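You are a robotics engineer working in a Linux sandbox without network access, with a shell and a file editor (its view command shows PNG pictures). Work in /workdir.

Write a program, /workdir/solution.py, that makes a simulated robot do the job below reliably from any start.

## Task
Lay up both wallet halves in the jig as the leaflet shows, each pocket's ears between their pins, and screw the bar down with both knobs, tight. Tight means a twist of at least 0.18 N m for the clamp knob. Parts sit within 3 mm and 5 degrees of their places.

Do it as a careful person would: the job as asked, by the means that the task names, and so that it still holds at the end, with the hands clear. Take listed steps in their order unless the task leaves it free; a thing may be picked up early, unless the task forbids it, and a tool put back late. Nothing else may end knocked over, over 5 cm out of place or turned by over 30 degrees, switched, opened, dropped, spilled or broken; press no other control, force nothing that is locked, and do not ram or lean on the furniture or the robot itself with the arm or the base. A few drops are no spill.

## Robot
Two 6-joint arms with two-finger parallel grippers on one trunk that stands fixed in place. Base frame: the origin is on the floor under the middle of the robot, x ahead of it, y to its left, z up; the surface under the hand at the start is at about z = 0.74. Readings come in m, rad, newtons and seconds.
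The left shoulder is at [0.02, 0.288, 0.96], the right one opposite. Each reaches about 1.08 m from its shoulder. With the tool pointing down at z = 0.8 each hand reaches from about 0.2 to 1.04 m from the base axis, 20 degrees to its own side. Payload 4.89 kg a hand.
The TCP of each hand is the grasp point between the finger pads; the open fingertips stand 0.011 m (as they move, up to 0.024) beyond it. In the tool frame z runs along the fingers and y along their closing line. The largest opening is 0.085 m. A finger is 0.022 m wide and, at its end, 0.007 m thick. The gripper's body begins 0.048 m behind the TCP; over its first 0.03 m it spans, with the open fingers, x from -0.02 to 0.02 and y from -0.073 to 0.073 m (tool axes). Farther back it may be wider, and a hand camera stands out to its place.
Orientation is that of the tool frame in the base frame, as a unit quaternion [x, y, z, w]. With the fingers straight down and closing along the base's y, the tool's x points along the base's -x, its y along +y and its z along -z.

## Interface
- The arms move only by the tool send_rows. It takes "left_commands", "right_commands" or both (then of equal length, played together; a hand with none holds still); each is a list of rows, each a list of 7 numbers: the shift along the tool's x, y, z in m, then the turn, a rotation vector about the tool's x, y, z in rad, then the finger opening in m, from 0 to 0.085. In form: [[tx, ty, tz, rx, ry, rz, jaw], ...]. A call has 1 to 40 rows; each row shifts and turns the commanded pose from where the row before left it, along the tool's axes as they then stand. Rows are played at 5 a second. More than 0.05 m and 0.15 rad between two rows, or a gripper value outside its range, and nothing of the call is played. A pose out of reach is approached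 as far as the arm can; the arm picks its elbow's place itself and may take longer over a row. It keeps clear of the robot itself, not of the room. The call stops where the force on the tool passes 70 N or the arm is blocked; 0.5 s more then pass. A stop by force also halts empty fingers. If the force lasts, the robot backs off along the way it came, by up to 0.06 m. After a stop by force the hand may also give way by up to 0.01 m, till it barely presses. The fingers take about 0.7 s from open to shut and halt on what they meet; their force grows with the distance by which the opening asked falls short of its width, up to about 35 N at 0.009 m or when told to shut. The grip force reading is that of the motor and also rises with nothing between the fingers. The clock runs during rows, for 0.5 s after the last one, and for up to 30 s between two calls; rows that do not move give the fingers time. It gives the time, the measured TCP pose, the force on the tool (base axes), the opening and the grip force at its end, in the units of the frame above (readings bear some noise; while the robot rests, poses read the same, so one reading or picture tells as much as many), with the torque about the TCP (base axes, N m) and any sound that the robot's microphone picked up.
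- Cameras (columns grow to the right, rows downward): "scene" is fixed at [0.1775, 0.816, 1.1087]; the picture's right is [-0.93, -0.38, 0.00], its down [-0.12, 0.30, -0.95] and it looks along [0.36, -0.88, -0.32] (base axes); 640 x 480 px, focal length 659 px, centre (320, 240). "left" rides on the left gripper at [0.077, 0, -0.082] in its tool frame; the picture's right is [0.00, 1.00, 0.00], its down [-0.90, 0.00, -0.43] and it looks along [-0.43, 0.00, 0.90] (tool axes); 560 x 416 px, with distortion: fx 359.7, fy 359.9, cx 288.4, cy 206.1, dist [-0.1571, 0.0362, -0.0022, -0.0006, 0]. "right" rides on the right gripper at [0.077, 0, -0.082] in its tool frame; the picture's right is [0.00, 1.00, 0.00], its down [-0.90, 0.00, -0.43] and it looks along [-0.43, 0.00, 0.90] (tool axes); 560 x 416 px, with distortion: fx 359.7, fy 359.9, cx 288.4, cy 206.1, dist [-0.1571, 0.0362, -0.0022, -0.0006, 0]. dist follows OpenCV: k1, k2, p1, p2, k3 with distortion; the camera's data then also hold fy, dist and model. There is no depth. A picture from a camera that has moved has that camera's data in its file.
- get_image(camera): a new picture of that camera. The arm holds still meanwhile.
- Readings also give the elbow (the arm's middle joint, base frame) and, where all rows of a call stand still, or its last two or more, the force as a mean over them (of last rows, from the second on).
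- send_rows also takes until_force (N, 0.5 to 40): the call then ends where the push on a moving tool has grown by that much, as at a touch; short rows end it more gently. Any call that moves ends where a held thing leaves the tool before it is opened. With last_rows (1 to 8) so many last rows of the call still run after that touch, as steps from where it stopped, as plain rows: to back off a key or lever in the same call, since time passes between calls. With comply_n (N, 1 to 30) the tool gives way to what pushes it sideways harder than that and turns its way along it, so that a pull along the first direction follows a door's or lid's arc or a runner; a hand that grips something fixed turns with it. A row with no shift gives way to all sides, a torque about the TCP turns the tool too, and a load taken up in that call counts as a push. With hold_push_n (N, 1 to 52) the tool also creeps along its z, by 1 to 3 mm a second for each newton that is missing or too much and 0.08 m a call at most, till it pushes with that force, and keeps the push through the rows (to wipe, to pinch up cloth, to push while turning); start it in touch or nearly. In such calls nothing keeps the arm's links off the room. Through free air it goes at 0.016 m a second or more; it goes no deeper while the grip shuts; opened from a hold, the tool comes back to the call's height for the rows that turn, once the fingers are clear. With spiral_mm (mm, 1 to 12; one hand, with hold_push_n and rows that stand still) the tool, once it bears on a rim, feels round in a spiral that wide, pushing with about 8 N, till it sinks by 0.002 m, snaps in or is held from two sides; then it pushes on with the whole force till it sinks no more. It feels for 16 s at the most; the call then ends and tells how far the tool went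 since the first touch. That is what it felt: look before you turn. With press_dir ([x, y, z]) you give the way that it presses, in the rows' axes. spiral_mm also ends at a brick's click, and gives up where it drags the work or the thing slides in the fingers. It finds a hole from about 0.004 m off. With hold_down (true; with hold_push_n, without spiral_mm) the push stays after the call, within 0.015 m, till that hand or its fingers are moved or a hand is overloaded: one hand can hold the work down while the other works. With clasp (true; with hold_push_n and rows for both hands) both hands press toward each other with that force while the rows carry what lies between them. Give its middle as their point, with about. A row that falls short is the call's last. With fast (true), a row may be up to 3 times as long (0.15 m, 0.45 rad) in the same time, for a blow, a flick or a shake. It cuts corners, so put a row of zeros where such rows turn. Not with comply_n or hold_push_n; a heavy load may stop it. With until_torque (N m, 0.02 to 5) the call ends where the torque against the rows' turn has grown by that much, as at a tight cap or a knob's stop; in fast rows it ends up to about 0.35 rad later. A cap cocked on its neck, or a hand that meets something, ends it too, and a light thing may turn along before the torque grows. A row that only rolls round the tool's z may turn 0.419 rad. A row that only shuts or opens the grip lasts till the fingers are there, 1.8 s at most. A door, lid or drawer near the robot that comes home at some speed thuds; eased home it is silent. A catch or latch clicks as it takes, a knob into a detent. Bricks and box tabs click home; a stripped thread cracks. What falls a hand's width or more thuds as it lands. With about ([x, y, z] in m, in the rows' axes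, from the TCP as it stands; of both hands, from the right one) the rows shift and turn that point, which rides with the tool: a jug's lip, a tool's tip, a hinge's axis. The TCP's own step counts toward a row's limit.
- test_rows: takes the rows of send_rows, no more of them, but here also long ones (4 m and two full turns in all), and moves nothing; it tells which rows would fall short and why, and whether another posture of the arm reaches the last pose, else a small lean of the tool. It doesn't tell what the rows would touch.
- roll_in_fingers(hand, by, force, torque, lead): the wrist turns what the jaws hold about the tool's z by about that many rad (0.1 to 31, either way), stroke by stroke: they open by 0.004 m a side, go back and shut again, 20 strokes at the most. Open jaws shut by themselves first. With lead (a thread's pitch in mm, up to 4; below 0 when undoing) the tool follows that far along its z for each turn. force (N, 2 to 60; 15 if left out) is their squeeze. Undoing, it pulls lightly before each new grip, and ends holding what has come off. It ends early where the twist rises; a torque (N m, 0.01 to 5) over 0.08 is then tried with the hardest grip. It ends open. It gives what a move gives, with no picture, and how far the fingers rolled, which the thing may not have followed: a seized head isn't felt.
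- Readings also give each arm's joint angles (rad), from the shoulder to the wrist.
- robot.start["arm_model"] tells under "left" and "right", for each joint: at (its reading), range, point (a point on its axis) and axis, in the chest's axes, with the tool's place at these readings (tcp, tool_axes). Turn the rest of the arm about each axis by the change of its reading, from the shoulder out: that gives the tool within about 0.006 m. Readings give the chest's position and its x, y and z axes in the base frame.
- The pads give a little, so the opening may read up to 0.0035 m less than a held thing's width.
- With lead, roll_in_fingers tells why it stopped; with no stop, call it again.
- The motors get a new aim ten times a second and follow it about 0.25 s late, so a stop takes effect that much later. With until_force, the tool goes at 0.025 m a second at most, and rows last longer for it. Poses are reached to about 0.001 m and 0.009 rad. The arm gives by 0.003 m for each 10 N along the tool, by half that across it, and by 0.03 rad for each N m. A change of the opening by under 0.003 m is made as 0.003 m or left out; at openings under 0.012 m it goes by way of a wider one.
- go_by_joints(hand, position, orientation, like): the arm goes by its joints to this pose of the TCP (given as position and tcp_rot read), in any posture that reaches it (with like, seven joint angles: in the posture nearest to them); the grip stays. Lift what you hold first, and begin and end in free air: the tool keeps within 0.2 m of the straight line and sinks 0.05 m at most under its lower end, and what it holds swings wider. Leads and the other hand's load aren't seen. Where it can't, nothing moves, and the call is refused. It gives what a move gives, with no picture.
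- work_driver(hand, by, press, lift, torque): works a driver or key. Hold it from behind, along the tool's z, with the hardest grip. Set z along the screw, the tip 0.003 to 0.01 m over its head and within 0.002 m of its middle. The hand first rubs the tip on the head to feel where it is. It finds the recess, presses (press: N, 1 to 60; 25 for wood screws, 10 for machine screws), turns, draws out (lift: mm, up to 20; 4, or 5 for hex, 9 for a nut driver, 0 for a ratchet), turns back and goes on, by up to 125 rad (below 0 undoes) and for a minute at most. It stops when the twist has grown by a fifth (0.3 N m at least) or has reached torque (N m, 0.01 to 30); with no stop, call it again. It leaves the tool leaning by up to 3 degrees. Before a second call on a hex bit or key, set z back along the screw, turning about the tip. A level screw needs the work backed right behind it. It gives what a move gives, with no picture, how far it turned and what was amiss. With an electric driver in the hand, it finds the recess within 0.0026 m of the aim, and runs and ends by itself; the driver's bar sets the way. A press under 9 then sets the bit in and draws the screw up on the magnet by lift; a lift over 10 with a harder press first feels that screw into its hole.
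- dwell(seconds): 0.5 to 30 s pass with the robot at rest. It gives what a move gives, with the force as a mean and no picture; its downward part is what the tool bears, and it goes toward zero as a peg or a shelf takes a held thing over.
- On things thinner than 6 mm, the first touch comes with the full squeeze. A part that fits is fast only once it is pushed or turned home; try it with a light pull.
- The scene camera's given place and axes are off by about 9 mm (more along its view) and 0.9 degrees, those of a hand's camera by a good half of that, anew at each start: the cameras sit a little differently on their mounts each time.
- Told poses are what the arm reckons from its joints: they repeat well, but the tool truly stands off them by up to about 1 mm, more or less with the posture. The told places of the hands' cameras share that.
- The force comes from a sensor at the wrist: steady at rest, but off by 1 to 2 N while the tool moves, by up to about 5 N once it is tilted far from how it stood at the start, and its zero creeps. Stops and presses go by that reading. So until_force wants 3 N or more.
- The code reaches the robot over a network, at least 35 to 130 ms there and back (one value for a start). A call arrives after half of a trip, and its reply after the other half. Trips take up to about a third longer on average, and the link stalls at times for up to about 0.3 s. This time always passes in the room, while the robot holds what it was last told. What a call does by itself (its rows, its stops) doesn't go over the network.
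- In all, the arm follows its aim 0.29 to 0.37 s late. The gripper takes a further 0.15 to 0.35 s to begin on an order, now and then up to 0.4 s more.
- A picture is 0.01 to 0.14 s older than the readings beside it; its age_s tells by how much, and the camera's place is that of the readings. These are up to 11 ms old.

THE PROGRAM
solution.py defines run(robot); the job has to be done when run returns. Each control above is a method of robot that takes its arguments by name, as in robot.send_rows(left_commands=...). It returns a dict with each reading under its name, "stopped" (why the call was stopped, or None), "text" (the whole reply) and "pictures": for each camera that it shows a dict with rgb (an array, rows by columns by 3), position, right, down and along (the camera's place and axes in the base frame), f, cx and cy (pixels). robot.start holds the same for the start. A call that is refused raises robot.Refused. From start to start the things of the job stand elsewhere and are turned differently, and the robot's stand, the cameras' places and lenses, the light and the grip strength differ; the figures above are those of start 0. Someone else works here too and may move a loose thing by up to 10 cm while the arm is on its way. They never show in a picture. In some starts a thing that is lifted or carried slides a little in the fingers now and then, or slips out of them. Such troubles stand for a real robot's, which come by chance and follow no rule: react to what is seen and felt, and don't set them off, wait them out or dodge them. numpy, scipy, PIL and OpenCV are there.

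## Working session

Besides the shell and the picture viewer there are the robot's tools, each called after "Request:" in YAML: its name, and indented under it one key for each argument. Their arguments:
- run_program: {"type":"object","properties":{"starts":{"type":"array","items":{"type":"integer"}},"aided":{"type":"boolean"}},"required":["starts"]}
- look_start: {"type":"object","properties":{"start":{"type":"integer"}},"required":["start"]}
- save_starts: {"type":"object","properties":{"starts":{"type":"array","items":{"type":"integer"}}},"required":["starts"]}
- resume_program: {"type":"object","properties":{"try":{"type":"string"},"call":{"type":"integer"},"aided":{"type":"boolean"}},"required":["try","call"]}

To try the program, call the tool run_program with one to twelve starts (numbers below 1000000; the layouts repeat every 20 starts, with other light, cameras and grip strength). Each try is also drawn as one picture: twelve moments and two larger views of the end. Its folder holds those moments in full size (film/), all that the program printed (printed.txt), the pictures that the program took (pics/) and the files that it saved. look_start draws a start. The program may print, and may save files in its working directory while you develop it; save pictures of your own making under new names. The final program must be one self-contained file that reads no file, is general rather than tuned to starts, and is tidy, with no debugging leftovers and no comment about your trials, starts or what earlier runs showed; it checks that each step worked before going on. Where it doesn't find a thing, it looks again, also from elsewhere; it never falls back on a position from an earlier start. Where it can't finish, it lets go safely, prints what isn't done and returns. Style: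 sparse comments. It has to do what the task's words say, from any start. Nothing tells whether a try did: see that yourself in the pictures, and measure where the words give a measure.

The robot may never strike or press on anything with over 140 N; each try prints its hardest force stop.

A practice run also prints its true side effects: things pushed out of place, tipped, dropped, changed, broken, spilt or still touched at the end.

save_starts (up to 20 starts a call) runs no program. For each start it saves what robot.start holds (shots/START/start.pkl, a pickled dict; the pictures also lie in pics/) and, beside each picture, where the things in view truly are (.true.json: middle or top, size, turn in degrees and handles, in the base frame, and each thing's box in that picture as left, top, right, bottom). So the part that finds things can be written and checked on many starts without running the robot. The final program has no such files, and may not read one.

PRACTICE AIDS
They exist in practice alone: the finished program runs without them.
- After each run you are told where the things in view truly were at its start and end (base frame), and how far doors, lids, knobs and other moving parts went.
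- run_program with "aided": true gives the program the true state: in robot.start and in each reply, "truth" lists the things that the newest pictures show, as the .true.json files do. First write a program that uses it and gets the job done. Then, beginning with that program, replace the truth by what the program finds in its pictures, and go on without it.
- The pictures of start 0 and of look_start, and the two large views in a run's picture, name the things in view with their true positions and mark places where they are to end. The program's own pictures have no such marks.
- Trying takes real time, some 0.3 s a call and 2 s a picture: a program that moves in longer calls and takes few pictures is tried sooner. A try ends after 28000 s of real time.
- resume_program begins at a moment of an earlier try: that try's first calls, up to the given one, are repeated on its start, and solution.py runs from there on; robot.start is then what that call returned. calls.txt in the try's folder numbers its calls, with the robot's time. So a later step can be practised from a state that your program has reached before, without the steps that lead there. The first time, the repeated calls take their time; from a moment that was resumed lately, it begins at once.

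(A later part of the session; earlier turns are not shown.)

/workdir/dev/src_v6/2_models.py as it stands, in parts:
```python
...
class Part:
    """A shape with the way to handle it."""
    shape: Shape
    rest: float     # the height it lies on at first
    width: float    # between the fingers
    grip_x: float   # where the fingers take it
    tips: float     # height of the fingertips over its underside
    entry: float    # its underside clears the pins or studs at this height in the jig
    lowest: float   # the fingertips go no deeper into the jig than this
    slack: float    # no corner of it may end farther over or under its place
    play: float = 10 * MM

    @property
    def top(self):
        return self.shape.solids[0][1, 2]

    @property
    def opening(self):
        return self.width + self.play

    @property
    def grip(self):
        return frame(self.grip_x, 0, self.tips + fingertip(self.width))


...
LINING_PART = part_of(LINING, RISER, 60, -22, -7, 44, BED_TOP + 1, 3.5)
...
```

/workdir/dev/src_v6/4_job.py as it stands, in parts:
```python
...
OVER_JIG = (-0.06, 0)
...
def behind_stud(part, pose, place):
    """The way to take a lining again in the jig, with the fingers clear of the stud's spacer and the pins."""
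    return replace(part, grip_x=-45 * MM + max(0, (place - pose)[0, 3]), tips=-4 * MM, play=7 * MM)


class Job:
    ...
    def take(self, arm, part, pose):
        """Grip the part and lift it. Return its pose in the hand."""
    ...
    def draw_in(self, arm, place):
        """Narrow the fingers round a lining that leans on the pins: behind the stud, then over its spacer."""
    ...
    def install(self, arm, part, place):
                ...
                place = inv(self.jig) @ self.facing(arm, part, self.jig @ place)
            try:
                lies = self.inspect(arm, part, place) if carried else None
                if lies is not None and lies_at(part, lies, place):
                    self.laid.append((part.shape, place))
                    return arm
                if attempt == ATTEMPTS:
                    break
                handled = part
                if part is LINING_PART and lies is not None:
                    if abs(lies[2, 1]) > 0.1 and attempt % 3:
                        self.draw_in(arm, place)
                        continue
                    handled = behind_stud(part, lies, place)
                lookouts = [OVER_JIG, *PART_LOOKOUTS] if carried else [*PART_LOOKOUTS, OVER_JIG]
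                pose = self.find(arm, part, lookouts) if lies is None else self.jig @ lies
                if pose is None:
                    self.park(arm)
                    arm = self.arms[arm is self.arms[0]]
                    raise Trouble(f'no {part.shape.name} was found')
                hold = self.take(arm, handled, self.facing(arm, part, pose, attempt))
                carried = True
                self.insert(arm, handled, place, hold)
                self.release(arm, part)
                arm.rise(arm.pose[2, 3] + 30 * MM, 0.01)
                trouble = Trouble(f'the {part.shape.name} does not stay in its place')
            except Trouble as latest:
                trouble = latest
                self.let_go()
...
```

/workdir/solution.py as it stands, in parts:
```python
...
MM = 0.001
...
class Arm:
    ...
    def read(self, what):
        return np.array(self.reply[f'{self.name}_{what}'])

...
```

```bash
cd /workdir/dev && python - <<'EOF'
p='src/4_job.py'; s=open(p).read()
old=s[s.index("                handled = part\n"):s.index("                lookouts = [OVER_JIG")]
new='''                stray_lining = part is LINING_PART and lies is not None
                if stray_lining and abs(lies[2, 1]) > 0.1 and attempt % 3:
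                    self.draw_in(arm, place)
                    continue
'''
s=s.replace(old,new)
s=s.replace('''                hold = self.take(arm, handled,''','''                handled = behind_stud(part, lies, place) if stray_lining else part
                hold = self.take(arm, handled,''')
s=s.replace("max(0, (place - pose)[0, 3])","max(0, place[0, 3] - pose[0, 3])")
open(p,'w').write(s)
p='src/2_models.py'; s=open(p).read()
s=s.replace("    play: float = 10 * MM\n","    play: float = 10 * MM  # the open fingers stand this much wider\n")
open(p,'w').write(s)
EOF
./build.sh final && cp ../solution.py final_v2.py && diff final_v1.py final_v2.py; awk 'length>120' final_v2.py | wc -l; grep -nE "print|open\(|truth" final_v2.py
```

```text
981 ../solution.py
460a461
>     play: float = 10 * MM  # the open fingers stand this much wider
468c469
<         return self.width + 10 * MM
---
>         return self.width + self.play
645a647,651
> def behind_stud(part, pose, place):
>     """The way to take a lining again in the jig, with the fingers clear of the stud's spacer and the pins."""
>     return replace(part, grip_x=-45 * MM + max(0, place[0, 3] - pose[0, 3]), tips=-4 * MM, play=7 * MM)
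> 
> 
850a857,867
>     def draw_in(self, arm, place):
>         """Narrow the fingers round a lining that leans on the pins: behind the stud, then over its spacer."""
>         for x, tips, wide, narrow in np.array([(-46, -2, 85, 60), (-17, 9, 68, 57)]) * MM:
>             hand = self.jig @ place @ frame(x, 0, tips + fingertip(narrow))
>             arm.jaw = wide
>             arm.go(raised(hand, 30 * MM), 0.015)
>             if arm.move(hand, 2 * MM, touch=3):
>                 for opening in [*np.arange(narrow, wide, 4 * MM)[::-1], narrow + 8 * MM]:
>                     arm.grip(opening)
>             arm.rise(arm.pose[2, 3] + 30 * MM, 0.01)
> 
876a894,897
>                 stray_lining = part is LINING_PART and lies is not None
>                 if stray_lining and abs(lies[2, 1]) > 0.1 and attempt % 3:
>                     self.draw_in(arm, place)
>                     continue
883c904,905
<                 hold = self.take(arm, part, self.facing(arm, part, pose, attempt))
---
>                 handled = behind_stud(part, lies, place) if stray_lining else part
>                 hold = self.take(arm, handled, self.facing(arm, part, pose, attempt))
885c907
<                 self.insert(arm, part, place, hold)
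---
>                 self.insert(arm, handled, place, hold)
0
979:        print(f'Stopped: {trouble}. Not done: {", ".join(step[0] for step in steps)}.')
```

Request:
run_program:
  starts: [240,241,242,243,244,245,246,247,248,249]

```text
start 240: the program ran to its end; ended at 972 s after 350 calls; force stops 0; side effects: none; picture: runs/050_start240/film.png
truly, at the start (base frame, m): wallet jig middle [0.625, -0.08, 0.77], turned -90.0 degrees; black lining middle [0.612, 0.331, 0.759], turned -93.0 degrees; tan skived pocket middle [0.473, 0.236, 0.759], turned -93.0 degrees; natural skived pocket middle [0.468, 0.134, 0.759], turned -93.0 degrees; tan skived pocket middle [0.478, 0.338, 0.759], turned -93.0 degrees; red tooled pocket middle [0.587, 0.23, 0.759], turned -93.0 degrees; black lining middle [0.606, -0.492, 0.759], turned -93.0 degrees; tan skived pocket middle [0.472, -0.486, 0.759], turned -93.0 degrees; natural skived pocket middle [0.482, -0.282, 0.759], turned -93.0 degrees; tan skived pocket middle [0.477, -0.384, 0.759], turned -93.0 degrees; red tooled pocket middle [0.591, -0.39, 0.759], turned -93.0 degrees; clamp bar middle [0.716, -0.396, 0.757], turned -93.0 degrees; clamp knob middle [0.582, 0.128, 0.757], turned -93.0 degrees; clamp knob middle [0.596, -0.288, 0.757], turned -93.0 degrees; parts board middle [0.579, -0.389, 0.749], turned -93.0 degrees; parts board middle [0.575, 0.231, 0.749], turned -93.0 degrees
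truly, at the end (base frame, m): wallet jig middle [0.625, -0.079, 0.77], turned -90.0 degrees; black lining middle [0.626, -0.023, 0.768], turned -90.0 degrees; tan skived pocket middle [0.608, -0.023, 0.773], turned -90.0 degrees; natural skived pocket middle [0.622, -0.023, 0.771], turned -90.0 degrees; tan skived pocket middle [0.636, -0.023, 0.769], turned -90.0 degrees; red tooled pocket middle [0.598, -0.023, 0.774], turned -90.0 degrees; black lining middle [0.627, -0.134, 0.768], turned -90.0 degrees; tan skived pocket middle [0.607, -0.136, 0.773], turned -90.0 degrees; natural skived pocket middle [0.621, -0.136, 0.771], turned -90.0 degrees; tan skived pocket middle [0.635, -0.136, 0.769], turned -90.0 degrees; red tooled pocket middle [0.597, -0.135, 0.774], turned -90.0 degrees; clamp bar middle [0.603, -0.079, 0.783], turned -90.0 degrees; clamp knob middle [0.603, 0.031, 0.799], turned -167.0 degrees; clamp knob middle [0.602, -0.189, 0.799], turned -125.0 degrees; parts board middle [0.579, -0.389, 0.749], turned -93.0 degrees; parts board middle [0.575, 0.231, 0.749], turned -93.0 degrees

start 241: the program ran to its end; ended at 995 s after 340 calls; force stops 0; side effects: none; picture: runs/050_start241/film.png
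truly, at the start (base frame, m): wallet jig middle [0.525, 0.02, 0.77], turned -90.0 degrees; black lining middle [0.511, 0.459, 0.759], turned -85.0 degrees; tan skived pocket middle [0.386, 0.347, 0.759], turned -85.0 degrees; natural skived pocket middle [0.394, 0.245, 0.759], turned -85.0 degrees; tan skived pocket middle [0.377, 0.448, 0.759], turned -85.0 degrees; red tooled pocket middle [0.499, 0.356, 0.759], turned -85.0 degrees; black lining middle [0.51, -0.383, 0.759], turned -89.0 degrees; tan skived pocket middle [0.376, -0.386, 0.759], turned -89.0 degrees; natural skived pocket middle [0.371, -0.182, 0.759], turned -89.0 degrees; tan skived pocket middle [0.374, -0.284, 0.759], turned -89.0 degrees; red tooled pocket middle [0.488, -0.281, 0.759], turned -89.0 degrees; clamp bar middle [0.614, -0.278, 0.757], turned -89.0 degrees; clamp knob middle [0.507, 0.254, 0.757], turned -85.0 degrees; clamp knob middle [0.485, -0.179, 0.757], turned -89.0 degrees; parts board middle [0.476, -0.281, 0.749], turned -89.0 degrees; parts board middle [0.487, 0.355, 0.749], turned -85.0 degrees
truly, at the end (base frame, m): wallet jig middle [0.524, 0.02, 0.77], turned -90.0 degrees; black lining middle [0.526, 0.076, 0.768], turned -90.0 degrees; tan skived pocket middle [0.536, 0.077, 0.769], turned -90.0 degrees; natural skived pocket middle [0.522, 0.077, 0.771], turned -90.0 degrees; tan skived pocket middle [0.508, 0.076, 0.773], turned -90.0 degrees; red tooled pocket middle [0.497, 0.076, 0.774], turned -90.0 degrees; black lining middle [0.527, -0.035, 0.768], turned -90.0 degrees; tan skived pocket middle [0.507, -0.037, 0.773], turned -90.0 degrees; natural skived pocket middle [0.521, -0.037, 0.771], turned -89.0 degrees; tan skived pocket middle [0.535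, -0.037, 0.769], turned -90.0 degrees; red tooled pocket middle [0.497, -0.036, 0.774], turned -90.0 degrees; clamp bar middle [0.503, 0.02, 0.783], turned -90.0 degrees; clamp knob middle [0.502, 0.13, 0.799], turned -120.0 degrees; clamp knob middle [0.503, -0.09, 0.799], turned -125.0 degrees; parts board middle [0.476, -0.281, 0.749], turned -89.0 degrees; parts board middle [0.487, 0.355, 0.749], turned -85.0 degrees

start 242: the program ran to its end; ended at 986 s after 346 calls; force stops 0; side effects: none; picture: runs/050_start242/film.png
truly, at the start (base frame, m): wallet jig middle [0.725, 0.02, 0.77], turned -90.0 degrees; black lining middle [0.726, 0.42, 0.759], turned -91.0 degrees; tan skived pocket middle [0.591, 0.321, 0.759], turned -91.0 degrees; natural skived pocket middle [0.589, 0.219, 0.759], turned -91.0 degrees; tan skived pocket middle [0.592, 0.423, 0.759], turned -91.0 degrees; red tooled pocket middle [0.705, 0.319, 0.759], turned -91.0 degrees; black lining middle [0.719, -0.409, 0.759], turned -89.0 degrees; tan skived pocket middle [0.585, -0.412, 0.759], turned -89.0 degrees; natural skived pocket middle [0.58, -0.208, 0.759], turned -89.0 degrees; tan skived pocket middle [0.583, -0.31, 0.759], turned -89.0 degrees; red tooled pocket middle [0.697, -0.307, 0.759], turned -89.0 degrees; clamp bar middle [0.823, -0.304, 0.757], turned -89.0 degrees; clamp knob middle [0.703, 0.217, 0.757], turned -91.0 degrees; clamp knob middle [0.694, -0.205, 0.757], turned -89.0 degrees; parts board middle [0.693, 0.319, 0.749], turned -91.0 degrees; parts board middle [0.685, -0.308, 0.749], turned -89.0 degrees
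truly, at the end (base frame, m): wallet jig middle [0.724, 0.021, 0.77], turned -90.0 degrees; black lining middle [0.726, 0.076, 0.768], turned -90.0 degrees; tan skived pocket middle [0.707, 0.076, 0.773], turned -90.0 degrees; natural skived pocket middle [0.721, 0.076, 0.771], turned -90.0 degrees; tan skived pocket middle [0.735, 0.077, 0.769], turned -90.0 degrees; red tooled pocket middle [0.697, 0.076, 0.774], turned -90.0 degrees; black lining middle [0.726, -0.035, 0.768], turned -90.0 degrees; tan skived pocket middle [0.706, -0.037, 0.772], turned -89.0 degrees; natural skived pocket middle [0.72, -0.036, 0.771], turned -90.0 degrees; tan skived pocket middle [0.734, -0.037, 0.769], turned -90.0 degrees; red tooled pocket middle [0.696, -0.036, 0.774], turned -90.0 degrees; clamp bar middle [0.702, 0.02, 0.783], turned -90.0 degrees; clamp knob middle [0.702, 0.131, 0.799], turned -121.0 degrees; clamp knob middle [0.701, -0.089, 0.799], turned -121.0 degrees; parts board middle [0.685, -0.308, 0.749], turned -89.0 degrees; parts board middle [0.693, 0.319, 0.749], turned -91.0 degrees

start 243: the program ran to its end; ended at 1014 s after 359 calls; force stops 0; side effects: none; picture: runs/050_start243/film.png
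truly, at the start (base frame, m): wallet jig middle [0.725, 0.02, 0.77], turned -90.0 degrees; black lining middle [0.715, 0.447, 0.759], turned -88.0 degrees; tan skived pocket middle [0.584, 0.341, 0.759], turned -88.0 degrees; natural skived pocket middle [0.587, 0.239, 0.759], turned -88.0 degrees; tan skived pocket middle [0.581, 0.443, 0.759], turned -88.0 degrees; red tooled pocket middle [0.698, 0.344, 0.759], turned -88.0 degrees; black lining middle [0.704, -0.405, 0.759], turned -93.0 degrees; tan skived pocket middle [0.571, -0.399, 0.759], turned -93.0 degrees; natural skived pocket middle [0.58, -0.195, 0.759], turned -93.0 degrees; tan skived pocket middle [0.575, -0.297, 0.759], turned -93.0 degrees; red tooled pocket middle [0.689, -0.302, 0.759], turned -93.0 degrees; clamp bar middle [0.815, -0.308, 0.757], turned -93.0 degrees; clamp knob middle [0.701, 0.243, 0.757], turned -88.0 degrees; clamp knob middle [0.694, -0.2, 0.757], turned -93.0 degrees; parts board middle [0.677, -0.302, 0.749], turned -93.0 degrees; parts board middle [0.686, 0.344, 0.749], turned -88.0 degrees
truly, at the end (base frame, m): wallet jig middle [0.724, 0.019, 0.77], turned -90.0 degrees; black lining middle [0.726, 0.075, 0.768], turned -90.0 degrees; tan skived pocket middle [0.707, 0.075, 0.773], turned -90.0 degrees; natural skived pocket middle [0.721, 0.075, 0.771], turned -90.0 degrees; tan skived pocket middle [0.735, 0.076, 0.769], turned -90.0 degrees; red tooled pocket middle [0.697, 0.075, 0.774], turned -90.0 degrees; black lining middle [0.726, -0.036, 0.768], turned -90.0 degrees; tan skived pocket middle [0.706, -0.038, 0.772], turned -90.0 degrees; natural skived pocket middle [0.72, -0.038, 0.771], turned -90.0 degrees; tan skived pocket middle [0.734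, -0.037, 0.77], turned -90.0 degrees; red tooled pocket middle [0.696, -0.037, 0.774], turned -90.0 degrees; clamp bar middle [0.701, 0.02, 0.783], turned -90.0 degrees; clamp knob middle [0.702, 0.129, 0.799], turned -122.0 degrees; clamp knob middle [0.701, -0.091, 0.799], turned -119.0 degrees; parts board middle [0.677, -0.302, 0.749], turned -93.0 degrees; parts board middle [0.686, 0.344, 0.749], turned -88.0 degrees

start 244: the program ran to its end; ended at 955 s after 342 calls; force stops 0; side effects: none; picture: runs/050_start244/film.png
truly, at the start (base frame, m): wallet jig middle [0.675, 0.02, 0.77], turned -90.0 degrees; black lining middle [0.677, 0.438, 0.759], turned -94.0 degrees; tan skived pocket middle [0.536, 0.346, 0.759], turned -94.0 degrees; natural skived pocket middle [0.529, 0.244, 0.759], turned -94.0 degrees; tan skived pocket middle [0.544, 0.447, 0.759], turned -94.0 degrees; red tooled pocket middle [0.65, 0.338, 0.759], turned -94.0 degrees; black lining middle [0.657, -0.389, 0.759], turned -93.0 degrees; tan skived pocket middle [0.523, -0.382, 0.759], turned -93.0 degrees; natural skived pocket middle [0.533, -0.178, 0.759], turned -93.0 degrees; tan skived pocket middle [0.528, -0.28, 0.759], turned -93.0 degrees; red tooled pocket middle [0.642, -0.286, 0.759], turned -93.0 degrees; clamp bar middle [0.768, -0.292, 0.757], turned -93.0 degrees; clamp knob middle [0.643, 0.236, 0.757], turned -94.0 degrees; clamp knob middle [0.647, -0.184, 0.757], turned -93.0 degrees; parts board middle [0.638, 0.338, 0.749], turned -94.0 degrees; parts board middle [0.63, -0.285, 0.749], turned -93.0 degrees
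truly, at the end (base frame, m): wallet jig middle [0.674, 0.02, 0.77], turned -90.0 degrees; black lining middle [0.676, 0.076, 0.768], turned -90.0 degrees; tan skived pocket middle [0.657, 0.076, 0.773], turned -90.0 degrees; natural skived pocket middle [0.671, 0.076, 0.771], turned -90.0 degrees; tan skived pocket middle [0.685, 0.077, 0.769], turned -90.0 degrees; red tooled pocket middle [0.647, 0.076, 0.774], turned -90.0 degrees; black lining middle [0.676, -0.036, 0.768], turned -90.0 degrees; tan skived pocket middle [0.685, -0.036, 0.769], turned -90.0 degrees; natural skived pocket middle [0.671, -0.035, 0.771], turned -90.0 degrees; tan skived pocket middle [0.657, -0.036, 0.773], turned -90.0 degrees; red tooled pocket middle [0.647, -0.035, 0.774], turned -90.0 degrees; clamp bar middle [0.651, 0.02, 0.783], turned -90.0 degrees; clamp knob middle [0.652, 0.13, 0.799], turned -121.0 degrees; clamp knob middle [0.652, -0.09, 0.799], turned -123.0 degrees; parts board middle [0.63, -0.285, 0.749], turned -93.0 degrees; parts board middle [0.638, 0.338, 0.749], turned -94.0 degrees

start 245: the program ran to its end; ended at 993 s after 344 calls; force stops 0; side effects: none; picture: runs/050_start245/film.png
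truly, at the start (base frame, m): wallet jig middle [0.525, 0.02, 0.77], turned -90.0 degrees; black lining middle [0.516, 0.435, 0.759], turned -94.0 degrees; tan skived pocket middle [0.376, 0.342, 0.759], turned -94.0 degrees; natural skived pocket middle [0.369, 0.24, 0.759], turned -94.0 degrees; tan skived pocket middle [0.382, 0.444, 0.759], turned -94.0 degrees; red tooled pocket middle [0.489, 0.335, 0.759], turned -94.0 degrees; black lining middle [0.518, -0.4, 0.759], turned -90.0 degrees; tan skived pocket middle [0.384, -0.401, 0.759], turned -90.0 degrees; natural skived pocket middle [0.383, -0.197, 0.759], turned -90.0 degrees; tan skived pocket middle [0.383, -0.299, 0.759], turned -90.0 degrees; red tooled pocket middle [0.497, -0.298, 0.759], turned -90.0 degrees; clamp bar middle [0.623, -0.297, 0.757], turned -90.0 degrees; clamp knob middle [0.483, 0.233, 0.757], turned -94.0 degrees; clamp knob middle [0.497, -0.196, 0.757], turned -90.0 degrees; wallet leaflet middle [0.779, 0.008, 0.873], turned -88.0 degrees; parts board middle [0.477, 0.336, 0.749], turned -94.0 degrees
truly, at the end (base frame, m): wallet jig middle [0.525, 0.021, 0.77], turned -90.0 degrees; black lining middle [0.527, 0.077, 0.768], turned -90.0 degrees; tan skived pocket middle [0.536, 0.076, 0.769], turned -89.0 degrees; natural skived pocket middle [0.522, 0.075, 0.771], turned -89.0 degrees; tan skived pocket middle [0.508, 0.075, 0.773], turned -89.0 degrees; red tooled pocket middle [0.498, 0.076, 0.774], turned -90.0 degrees; black lining middle [0.526, -0.035, 0.768], turned -90.0 degrees; tan skived pocket middle [0.536, -0.035, 0.769], turned -90.0 degrees; natural skived pocket middle [0.522, -0.035, 0.771], turned -90.0 degrees; tan skived pocket middle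 [0.508, -0.035, 0.773], turned -90.0 degrees; red tooled pocket middle [0.498, -0.036, 0.774], turned -90.0 degrees; clamp bar middle [0.503, 0.02, 0.783], turned -90.0 degrees; clamp knob middle [0.503, 0.131, 0.799], turned -131.0 degrees; clamp knob middle [0.503, -0.089, 0.799], turned -119.0 degrees; parts board middle [0.477, 0.336, 0.749], turned -94.0 degrees; parts board middle [0.485, -0.299, 0.749], turned -90.0 degrees

start 246: the program ran to its end; ended at 968 s after 340 calls; force stops 0; side effects: none; picture: runs/050_start246/film.png
truly, at the start (base frame, m): wallet jig middle [0.575, -0.08, 0.77], turned -90.0 degrees; black lining middle [0.555, 0.329, 0.759], turned -88.0 degrees; tan skived pocket middle [0.424, 0.222, 0.759], turned -88.0 degrees; natural skived pocket middle [0.427, 0.12, 0.759], turned -88.0 degrees; tan skived pocket middle [0.421, 0.324, 0.759], turned -88.0 degrees; red tooled pocket middle [0.538, 0.226, 0.759], turned -88.0 degrees; black lining middle [0.572, -0.485, 0.759], turned -92.0 degrees; tan skived pocket middle [0.438, -0.48, 0.759], turned -92.0 degrees; natural skived pocket middle [0.446, -0.276, 0.759], turned -92.0 degrees; tan skived pocket middle [0.442, -0.378, 0.759], turned -92.0 degrees; red tooled pocket middle [0.556, -0.382, 0.759], turned -92.0 degrees; clamp bar middle [0.682, -0.387, 0.757], turned -92.0 degrees; clamp knob middle [0.541, 0.124, 0.757], turned -88.0 degrees; clamp knob middle [0.553, -0.288, 0.757], turned -51.0 degrees; parts board middle [0.526, 0.226, 0.749], turned -88.0 degrees; parts board middle [0.544, -0.382, 0.749], turned -92.0 degrees
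truly, at the end (base frame, m): wallet jig middle [0.574, -0.08, 0.77], turned -90.0 degrees; black lining middle [0.576, -0.024, 0.768], turned -90.0 degrees; tan skived pocket middle [0.585, -0.025, 0.77], turned -90.0 degrees; natural skived pocket middle [0.57, -0.025, 0.771], turned -90.0 degrees; tan skived pocket middle [0.557, -0.025, 0.772], turned -90.0 degrees; red tooled pocket middle [0.546, -0.024, 0.774], turned -90.0 degrees; black lining middle [0.575, -0.135, 0.768], turned -90.0 degrees; tan skived pocket middle [0.584, -0.137, 0.769], turned -90.0 degrees; natural skived pocket middle [0.57, -0.137, 0.771], turned -90.0 degrees; tan skived pocket middle [0.556, -0.137, 0.773], turned -90.0 degrees; red tooled pocket middle [0.546, -0.136, 0.774], turned -90.0 degrees; clamp bar middle [0.551, -0.08, 0.783], turned -90.0 degrees; clamp knob middle [0.552, 0.03, 0.799], turned -128.0 degrees; clamp knob middle [0.551, -0.19, 0.799], turned -77.0 degrees; parts board middle [0.526, 0.226, 0.749], turned -88.0 degrees; parts board middle [0.544, -0.382, 0.749], turned -92.0 degrees

start 247: the program ran to its end; ended at 995 s after 345 calls; force stops 0; side effects: none; picture: runs/050_start247/film.png
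truly, at the start (base frame, m): wallet jig middle [0.71, -0.084, 0.77], turned 1.0 degrees; black lining middle [0.711, 0.393, 0.759], turned -91.0 degrees; tan skived pocket middle [0.576, 0.293, 0.759], turned -91.0 degrees; natural skived pocket middle [0.575, 0.191, 0.759], turned -91.0 degrees; tan skived pocket middle [0.577, 0.395, 0.759], turned -91.0 degrees; red tooled pocket middle [0.69, 0.292, 0.759], turned -91.0 degrees; black lining middle [0.732, -0.437, 0.759], turned -90.0 degrees; tan skived pocket middle [0.598, -0.437, 0.759], turned -90.0 degrees; natural skived pocket middle [0.598, -0.233, 0.759], turned -90.0 degrees; tan skived pocket middle [0.598, -0.335, 0.759], turned -90.0 degrees; red tooled pocket middle [0.712, -0.335, 0.759], turned -90.0 degrees; clamp bar middle [0.838, -0.335, 0.757], turned -90.0 degrees; clamp knob middle [0.689, 0.19, 0.757], turned -91.0 degrees; clamp knob middle [0.712, -0.233, 0.757], turned -90.0 degrees; parts board middle [0.678, 0.292, 0.749], turned -91.0 degrees; parts board middle [0.7, -0.335, 0.749], turned -90.0 degrees
truly, at the end (base frame, m): wallet jig middle [0.71, -0.084, 0.77], turned 0.0 degrees; black lining middle [0.654, -0.083, 0.768], turned 1.0 degrees; tan skived pocket middle [0.655, -0.074, 0.769], turned 1.0 degrees; natural skived pocket middle [0.655, -0.088, 0.771], turned 1.0 degrees; tan skived pocket middle [0.655, -0.102, 0.772], turned 1.0 degrees; red tooled pocket middle [0.655, -0.112, 0.774], turned 1.0 degrees; black lining middle [0.766, -0.081, 0.768], turned 1.0 degrees; tan skived pocket middle [0.767, -0.073, 0.77], turned 1.0 degrees; natural skived pocket middle [0.767, -0.087, 0.771], turned 1.0 degrees; tan skived pocket middle [0.767, -0.101, 0.772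], turned 1.0 degrees; red tooled pocket middle [0.766, -0.111, 0.774], turned 1.0 degrees; clamp bar middle [0.709, -0.106, 0.783], turned -180.0 degrees; clamp knob middle [0.6, -0.107, 0.799], turned -30.0 degrees; clamp knob middle [0.82, -0.105, 0.799], turned -31.0 degrees; parts board middle [0.678, 0.292, 0.749], turned -91.0 degrees; parts board middle [0.7, -0.335, 0.749], turned -90.0 degrees

start 248: the program ran to its end; ended at 963 s after 340 calls; force stops 0; side effects: none; picture: runs/050_start248/film.png
truly, at the start (base frame, m): wallet jig middle [0.725, 0.02, 0.77], turned -90.0 degrees; black lining middle [0.715, 0.436, 0.759], turned -93.0 degrees; tan skived pocket middle [0.576, 0.342, 0.759], turned -93.0 degrees; natural skived pocket middle [0.57, 0.24, 0.759], turned -93.0 degrees; tan skived pocket middle [0.582, 0.443, 0.759], turned -93.0 degrees; red tooled pocket middle [0.689, 0.335, 0.759], turned -93.0 degrees; black lining middle [0.711, -0.395, 0.759], turned -89.0 degrees; tan skived pocket middle [0.577, -0.398, 0.759], turned -89.0 degrees; natural skived pocket middle [0.574, -0.194, 0.759], turned -89.0 degrees; tan skived pocket middle [0.575, -0.296, 0.759], turned -89.0 degrees; red tooled pocket middle [0.689, -0.294, 0.759], turned -89.0 degrees; clamp bar middle [0.815, -0.292, 0.757], turned -89.0 degrees; clamp knob middle [0.683, 0.233, 0.757], turned -93.0 degrees; clamp knob middle [0.688, -0.192, 0.757], turned -89.0 degrees; parts board middle [0.677, -0.294, 0.749], turned -89.0 degrees; parts board middle [0.677, 0.336, 0.749], turned -93.0 degrees
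truly, at the end (base frame, m): wallet jig middle [0.724, 0.021, 0.77], turned -90.0 degrees; black lining middle [0.725, 0.077, 0.768], turned -90.0 degrees; tan skived pocket middle [0.708, 0.076, 0.773], turned -90.0 degrees; natural skived pocket middle [0.721, 0.076, 0.771], turned -90.0 degrees; tan skived pocket middle [0.735, 0.077, 0.769], turned -90.0 degrees; red tooled pocket middle [0.697, 0.076, 0.774], turned -90.0 degrees; black lining middle [0.725, -0.035, 0.768], turned -90.0 degrees; tan skived pocket middle [0.706, -0.036, 0.772], turned -90.0 degrees; natural skived pocket middle [0.72, -0.036, 0.771], turned -90.0 degrees; tan skived pocket middle [0.734, -0.036, 0.769], turned -90.0 degrees; red tooled pocket middle [0.696, -0.036, 0.774], turned -90.0 degrees; clamp bar middle [0.701, 0.02, 0.783], turned -90.0 degrees; clamp knob middle [0.702, 0.131, 0.799], turned -131.0 degrees; clamp knob middle [0.701, -0.089, 0.799], turned -131.0 degrees; parts board middle [0.677, -0.294, 0.749], turned -89.0 degrees; parts board middle [0.677, 0.336, 0.749], turned -93.0 degrees

start 249: the program ran to its end; ended at 999 s after 349 calls; force stops 0; side effects: none; picture: runs/050_start249/film.png
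truly, at the start (base frame, m): wallet jig middle [0.556, -0.114, 0.77], turned 6.0 degrees; black lining middle [0.579, 0.342, 0.759], turned -93.0 degrees; tan skived pocket middle [0.439, 0.248, 0.759], turned -93.0 degrees; natural skived pocket middle [0.433, 0.146, 0.759], turned -93.0 degrees; tan skived pocket middle [0.445, 0.35, 0.759], turned -93.0 degrees; red tooled pocket middle [0.553, 0.241, 0.759], turned -93.0 degrees; black lining middle [0.554, -0.509, 0.759], turned -93.0 degrees; tan skived pocket middle [0.421, -0.501, 0.759], turned -93.0 degrees; natural skived pocket middle [0.433, -0.297, 0.759], turned -93.0 degrees; tan skived pocket middle [0.427, -0.399, 0.759], turned -93.0 degrees; red tooled pocket middle [0.54, -0.406, 0.759], turned -93.0 degrees; clamp bar middle [0.666, -0.413, 0.757], turned -93.0 degrees; clamp knob middle [0.547, 0.139, 0.757], turned -93.0 degrees; clamp knob middle [0.552, -0.289, 0.757], turned -27.0 degrees; parts board middle [0.528, -0.405, 0.749], turned -93.0 degrees; parts board middle [0.541, 0.242, 0.749], turned -93.0 degrees
truly, at the end (base frame, m): wallet jig middle [0.556, -0.114, 0.77], turned 6.0 degrees; black lining middle [0.5, -0.118, 0.768], turned 6.0 degrees; tan skived pocket middle [0.502, -0.137, 0.773], turned 6.0 degrees; natural skived pocket middle [0.501, -0.123, 0.771], turned 7.0 degrees; tan skived pocket middle [0.499, -0.109, 0.769], turned 6.0 degrees; red tooled pocket middle [0.503, -0.147, 0.774], turned 6.0 degrees; black lining middle [0.611, -0.106, 0.768], turned 6.0 degrees; tan skived pocket middle [0.612, -0.097, 0.769], turned 7.0 degrees; natural skived pocket middle [0.613, -0.111, 0.771], turned 7.0 degrees; tan skived pocket middle [0.615, -0.124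, 0.772], turned 7.0 degrees; red tooled pocket middle [0.615, -0.135, 0.774], turned 6.0 degrees; clamp bar middle [0.558, -0.136, 0.783], turned -174.0 degrees; clamp knob middle [0.449, -0.148, 0.799], turned -24.0 degrees; clamp knob middle [0.667, -0.124, 0.799], turned 21.0 degrees; parts board middle [0.528, -0.405, 0.749], turned -93.0 degrees; parts board middle [0.541, 0.242, 0.749], turned -93.0 degrees
```

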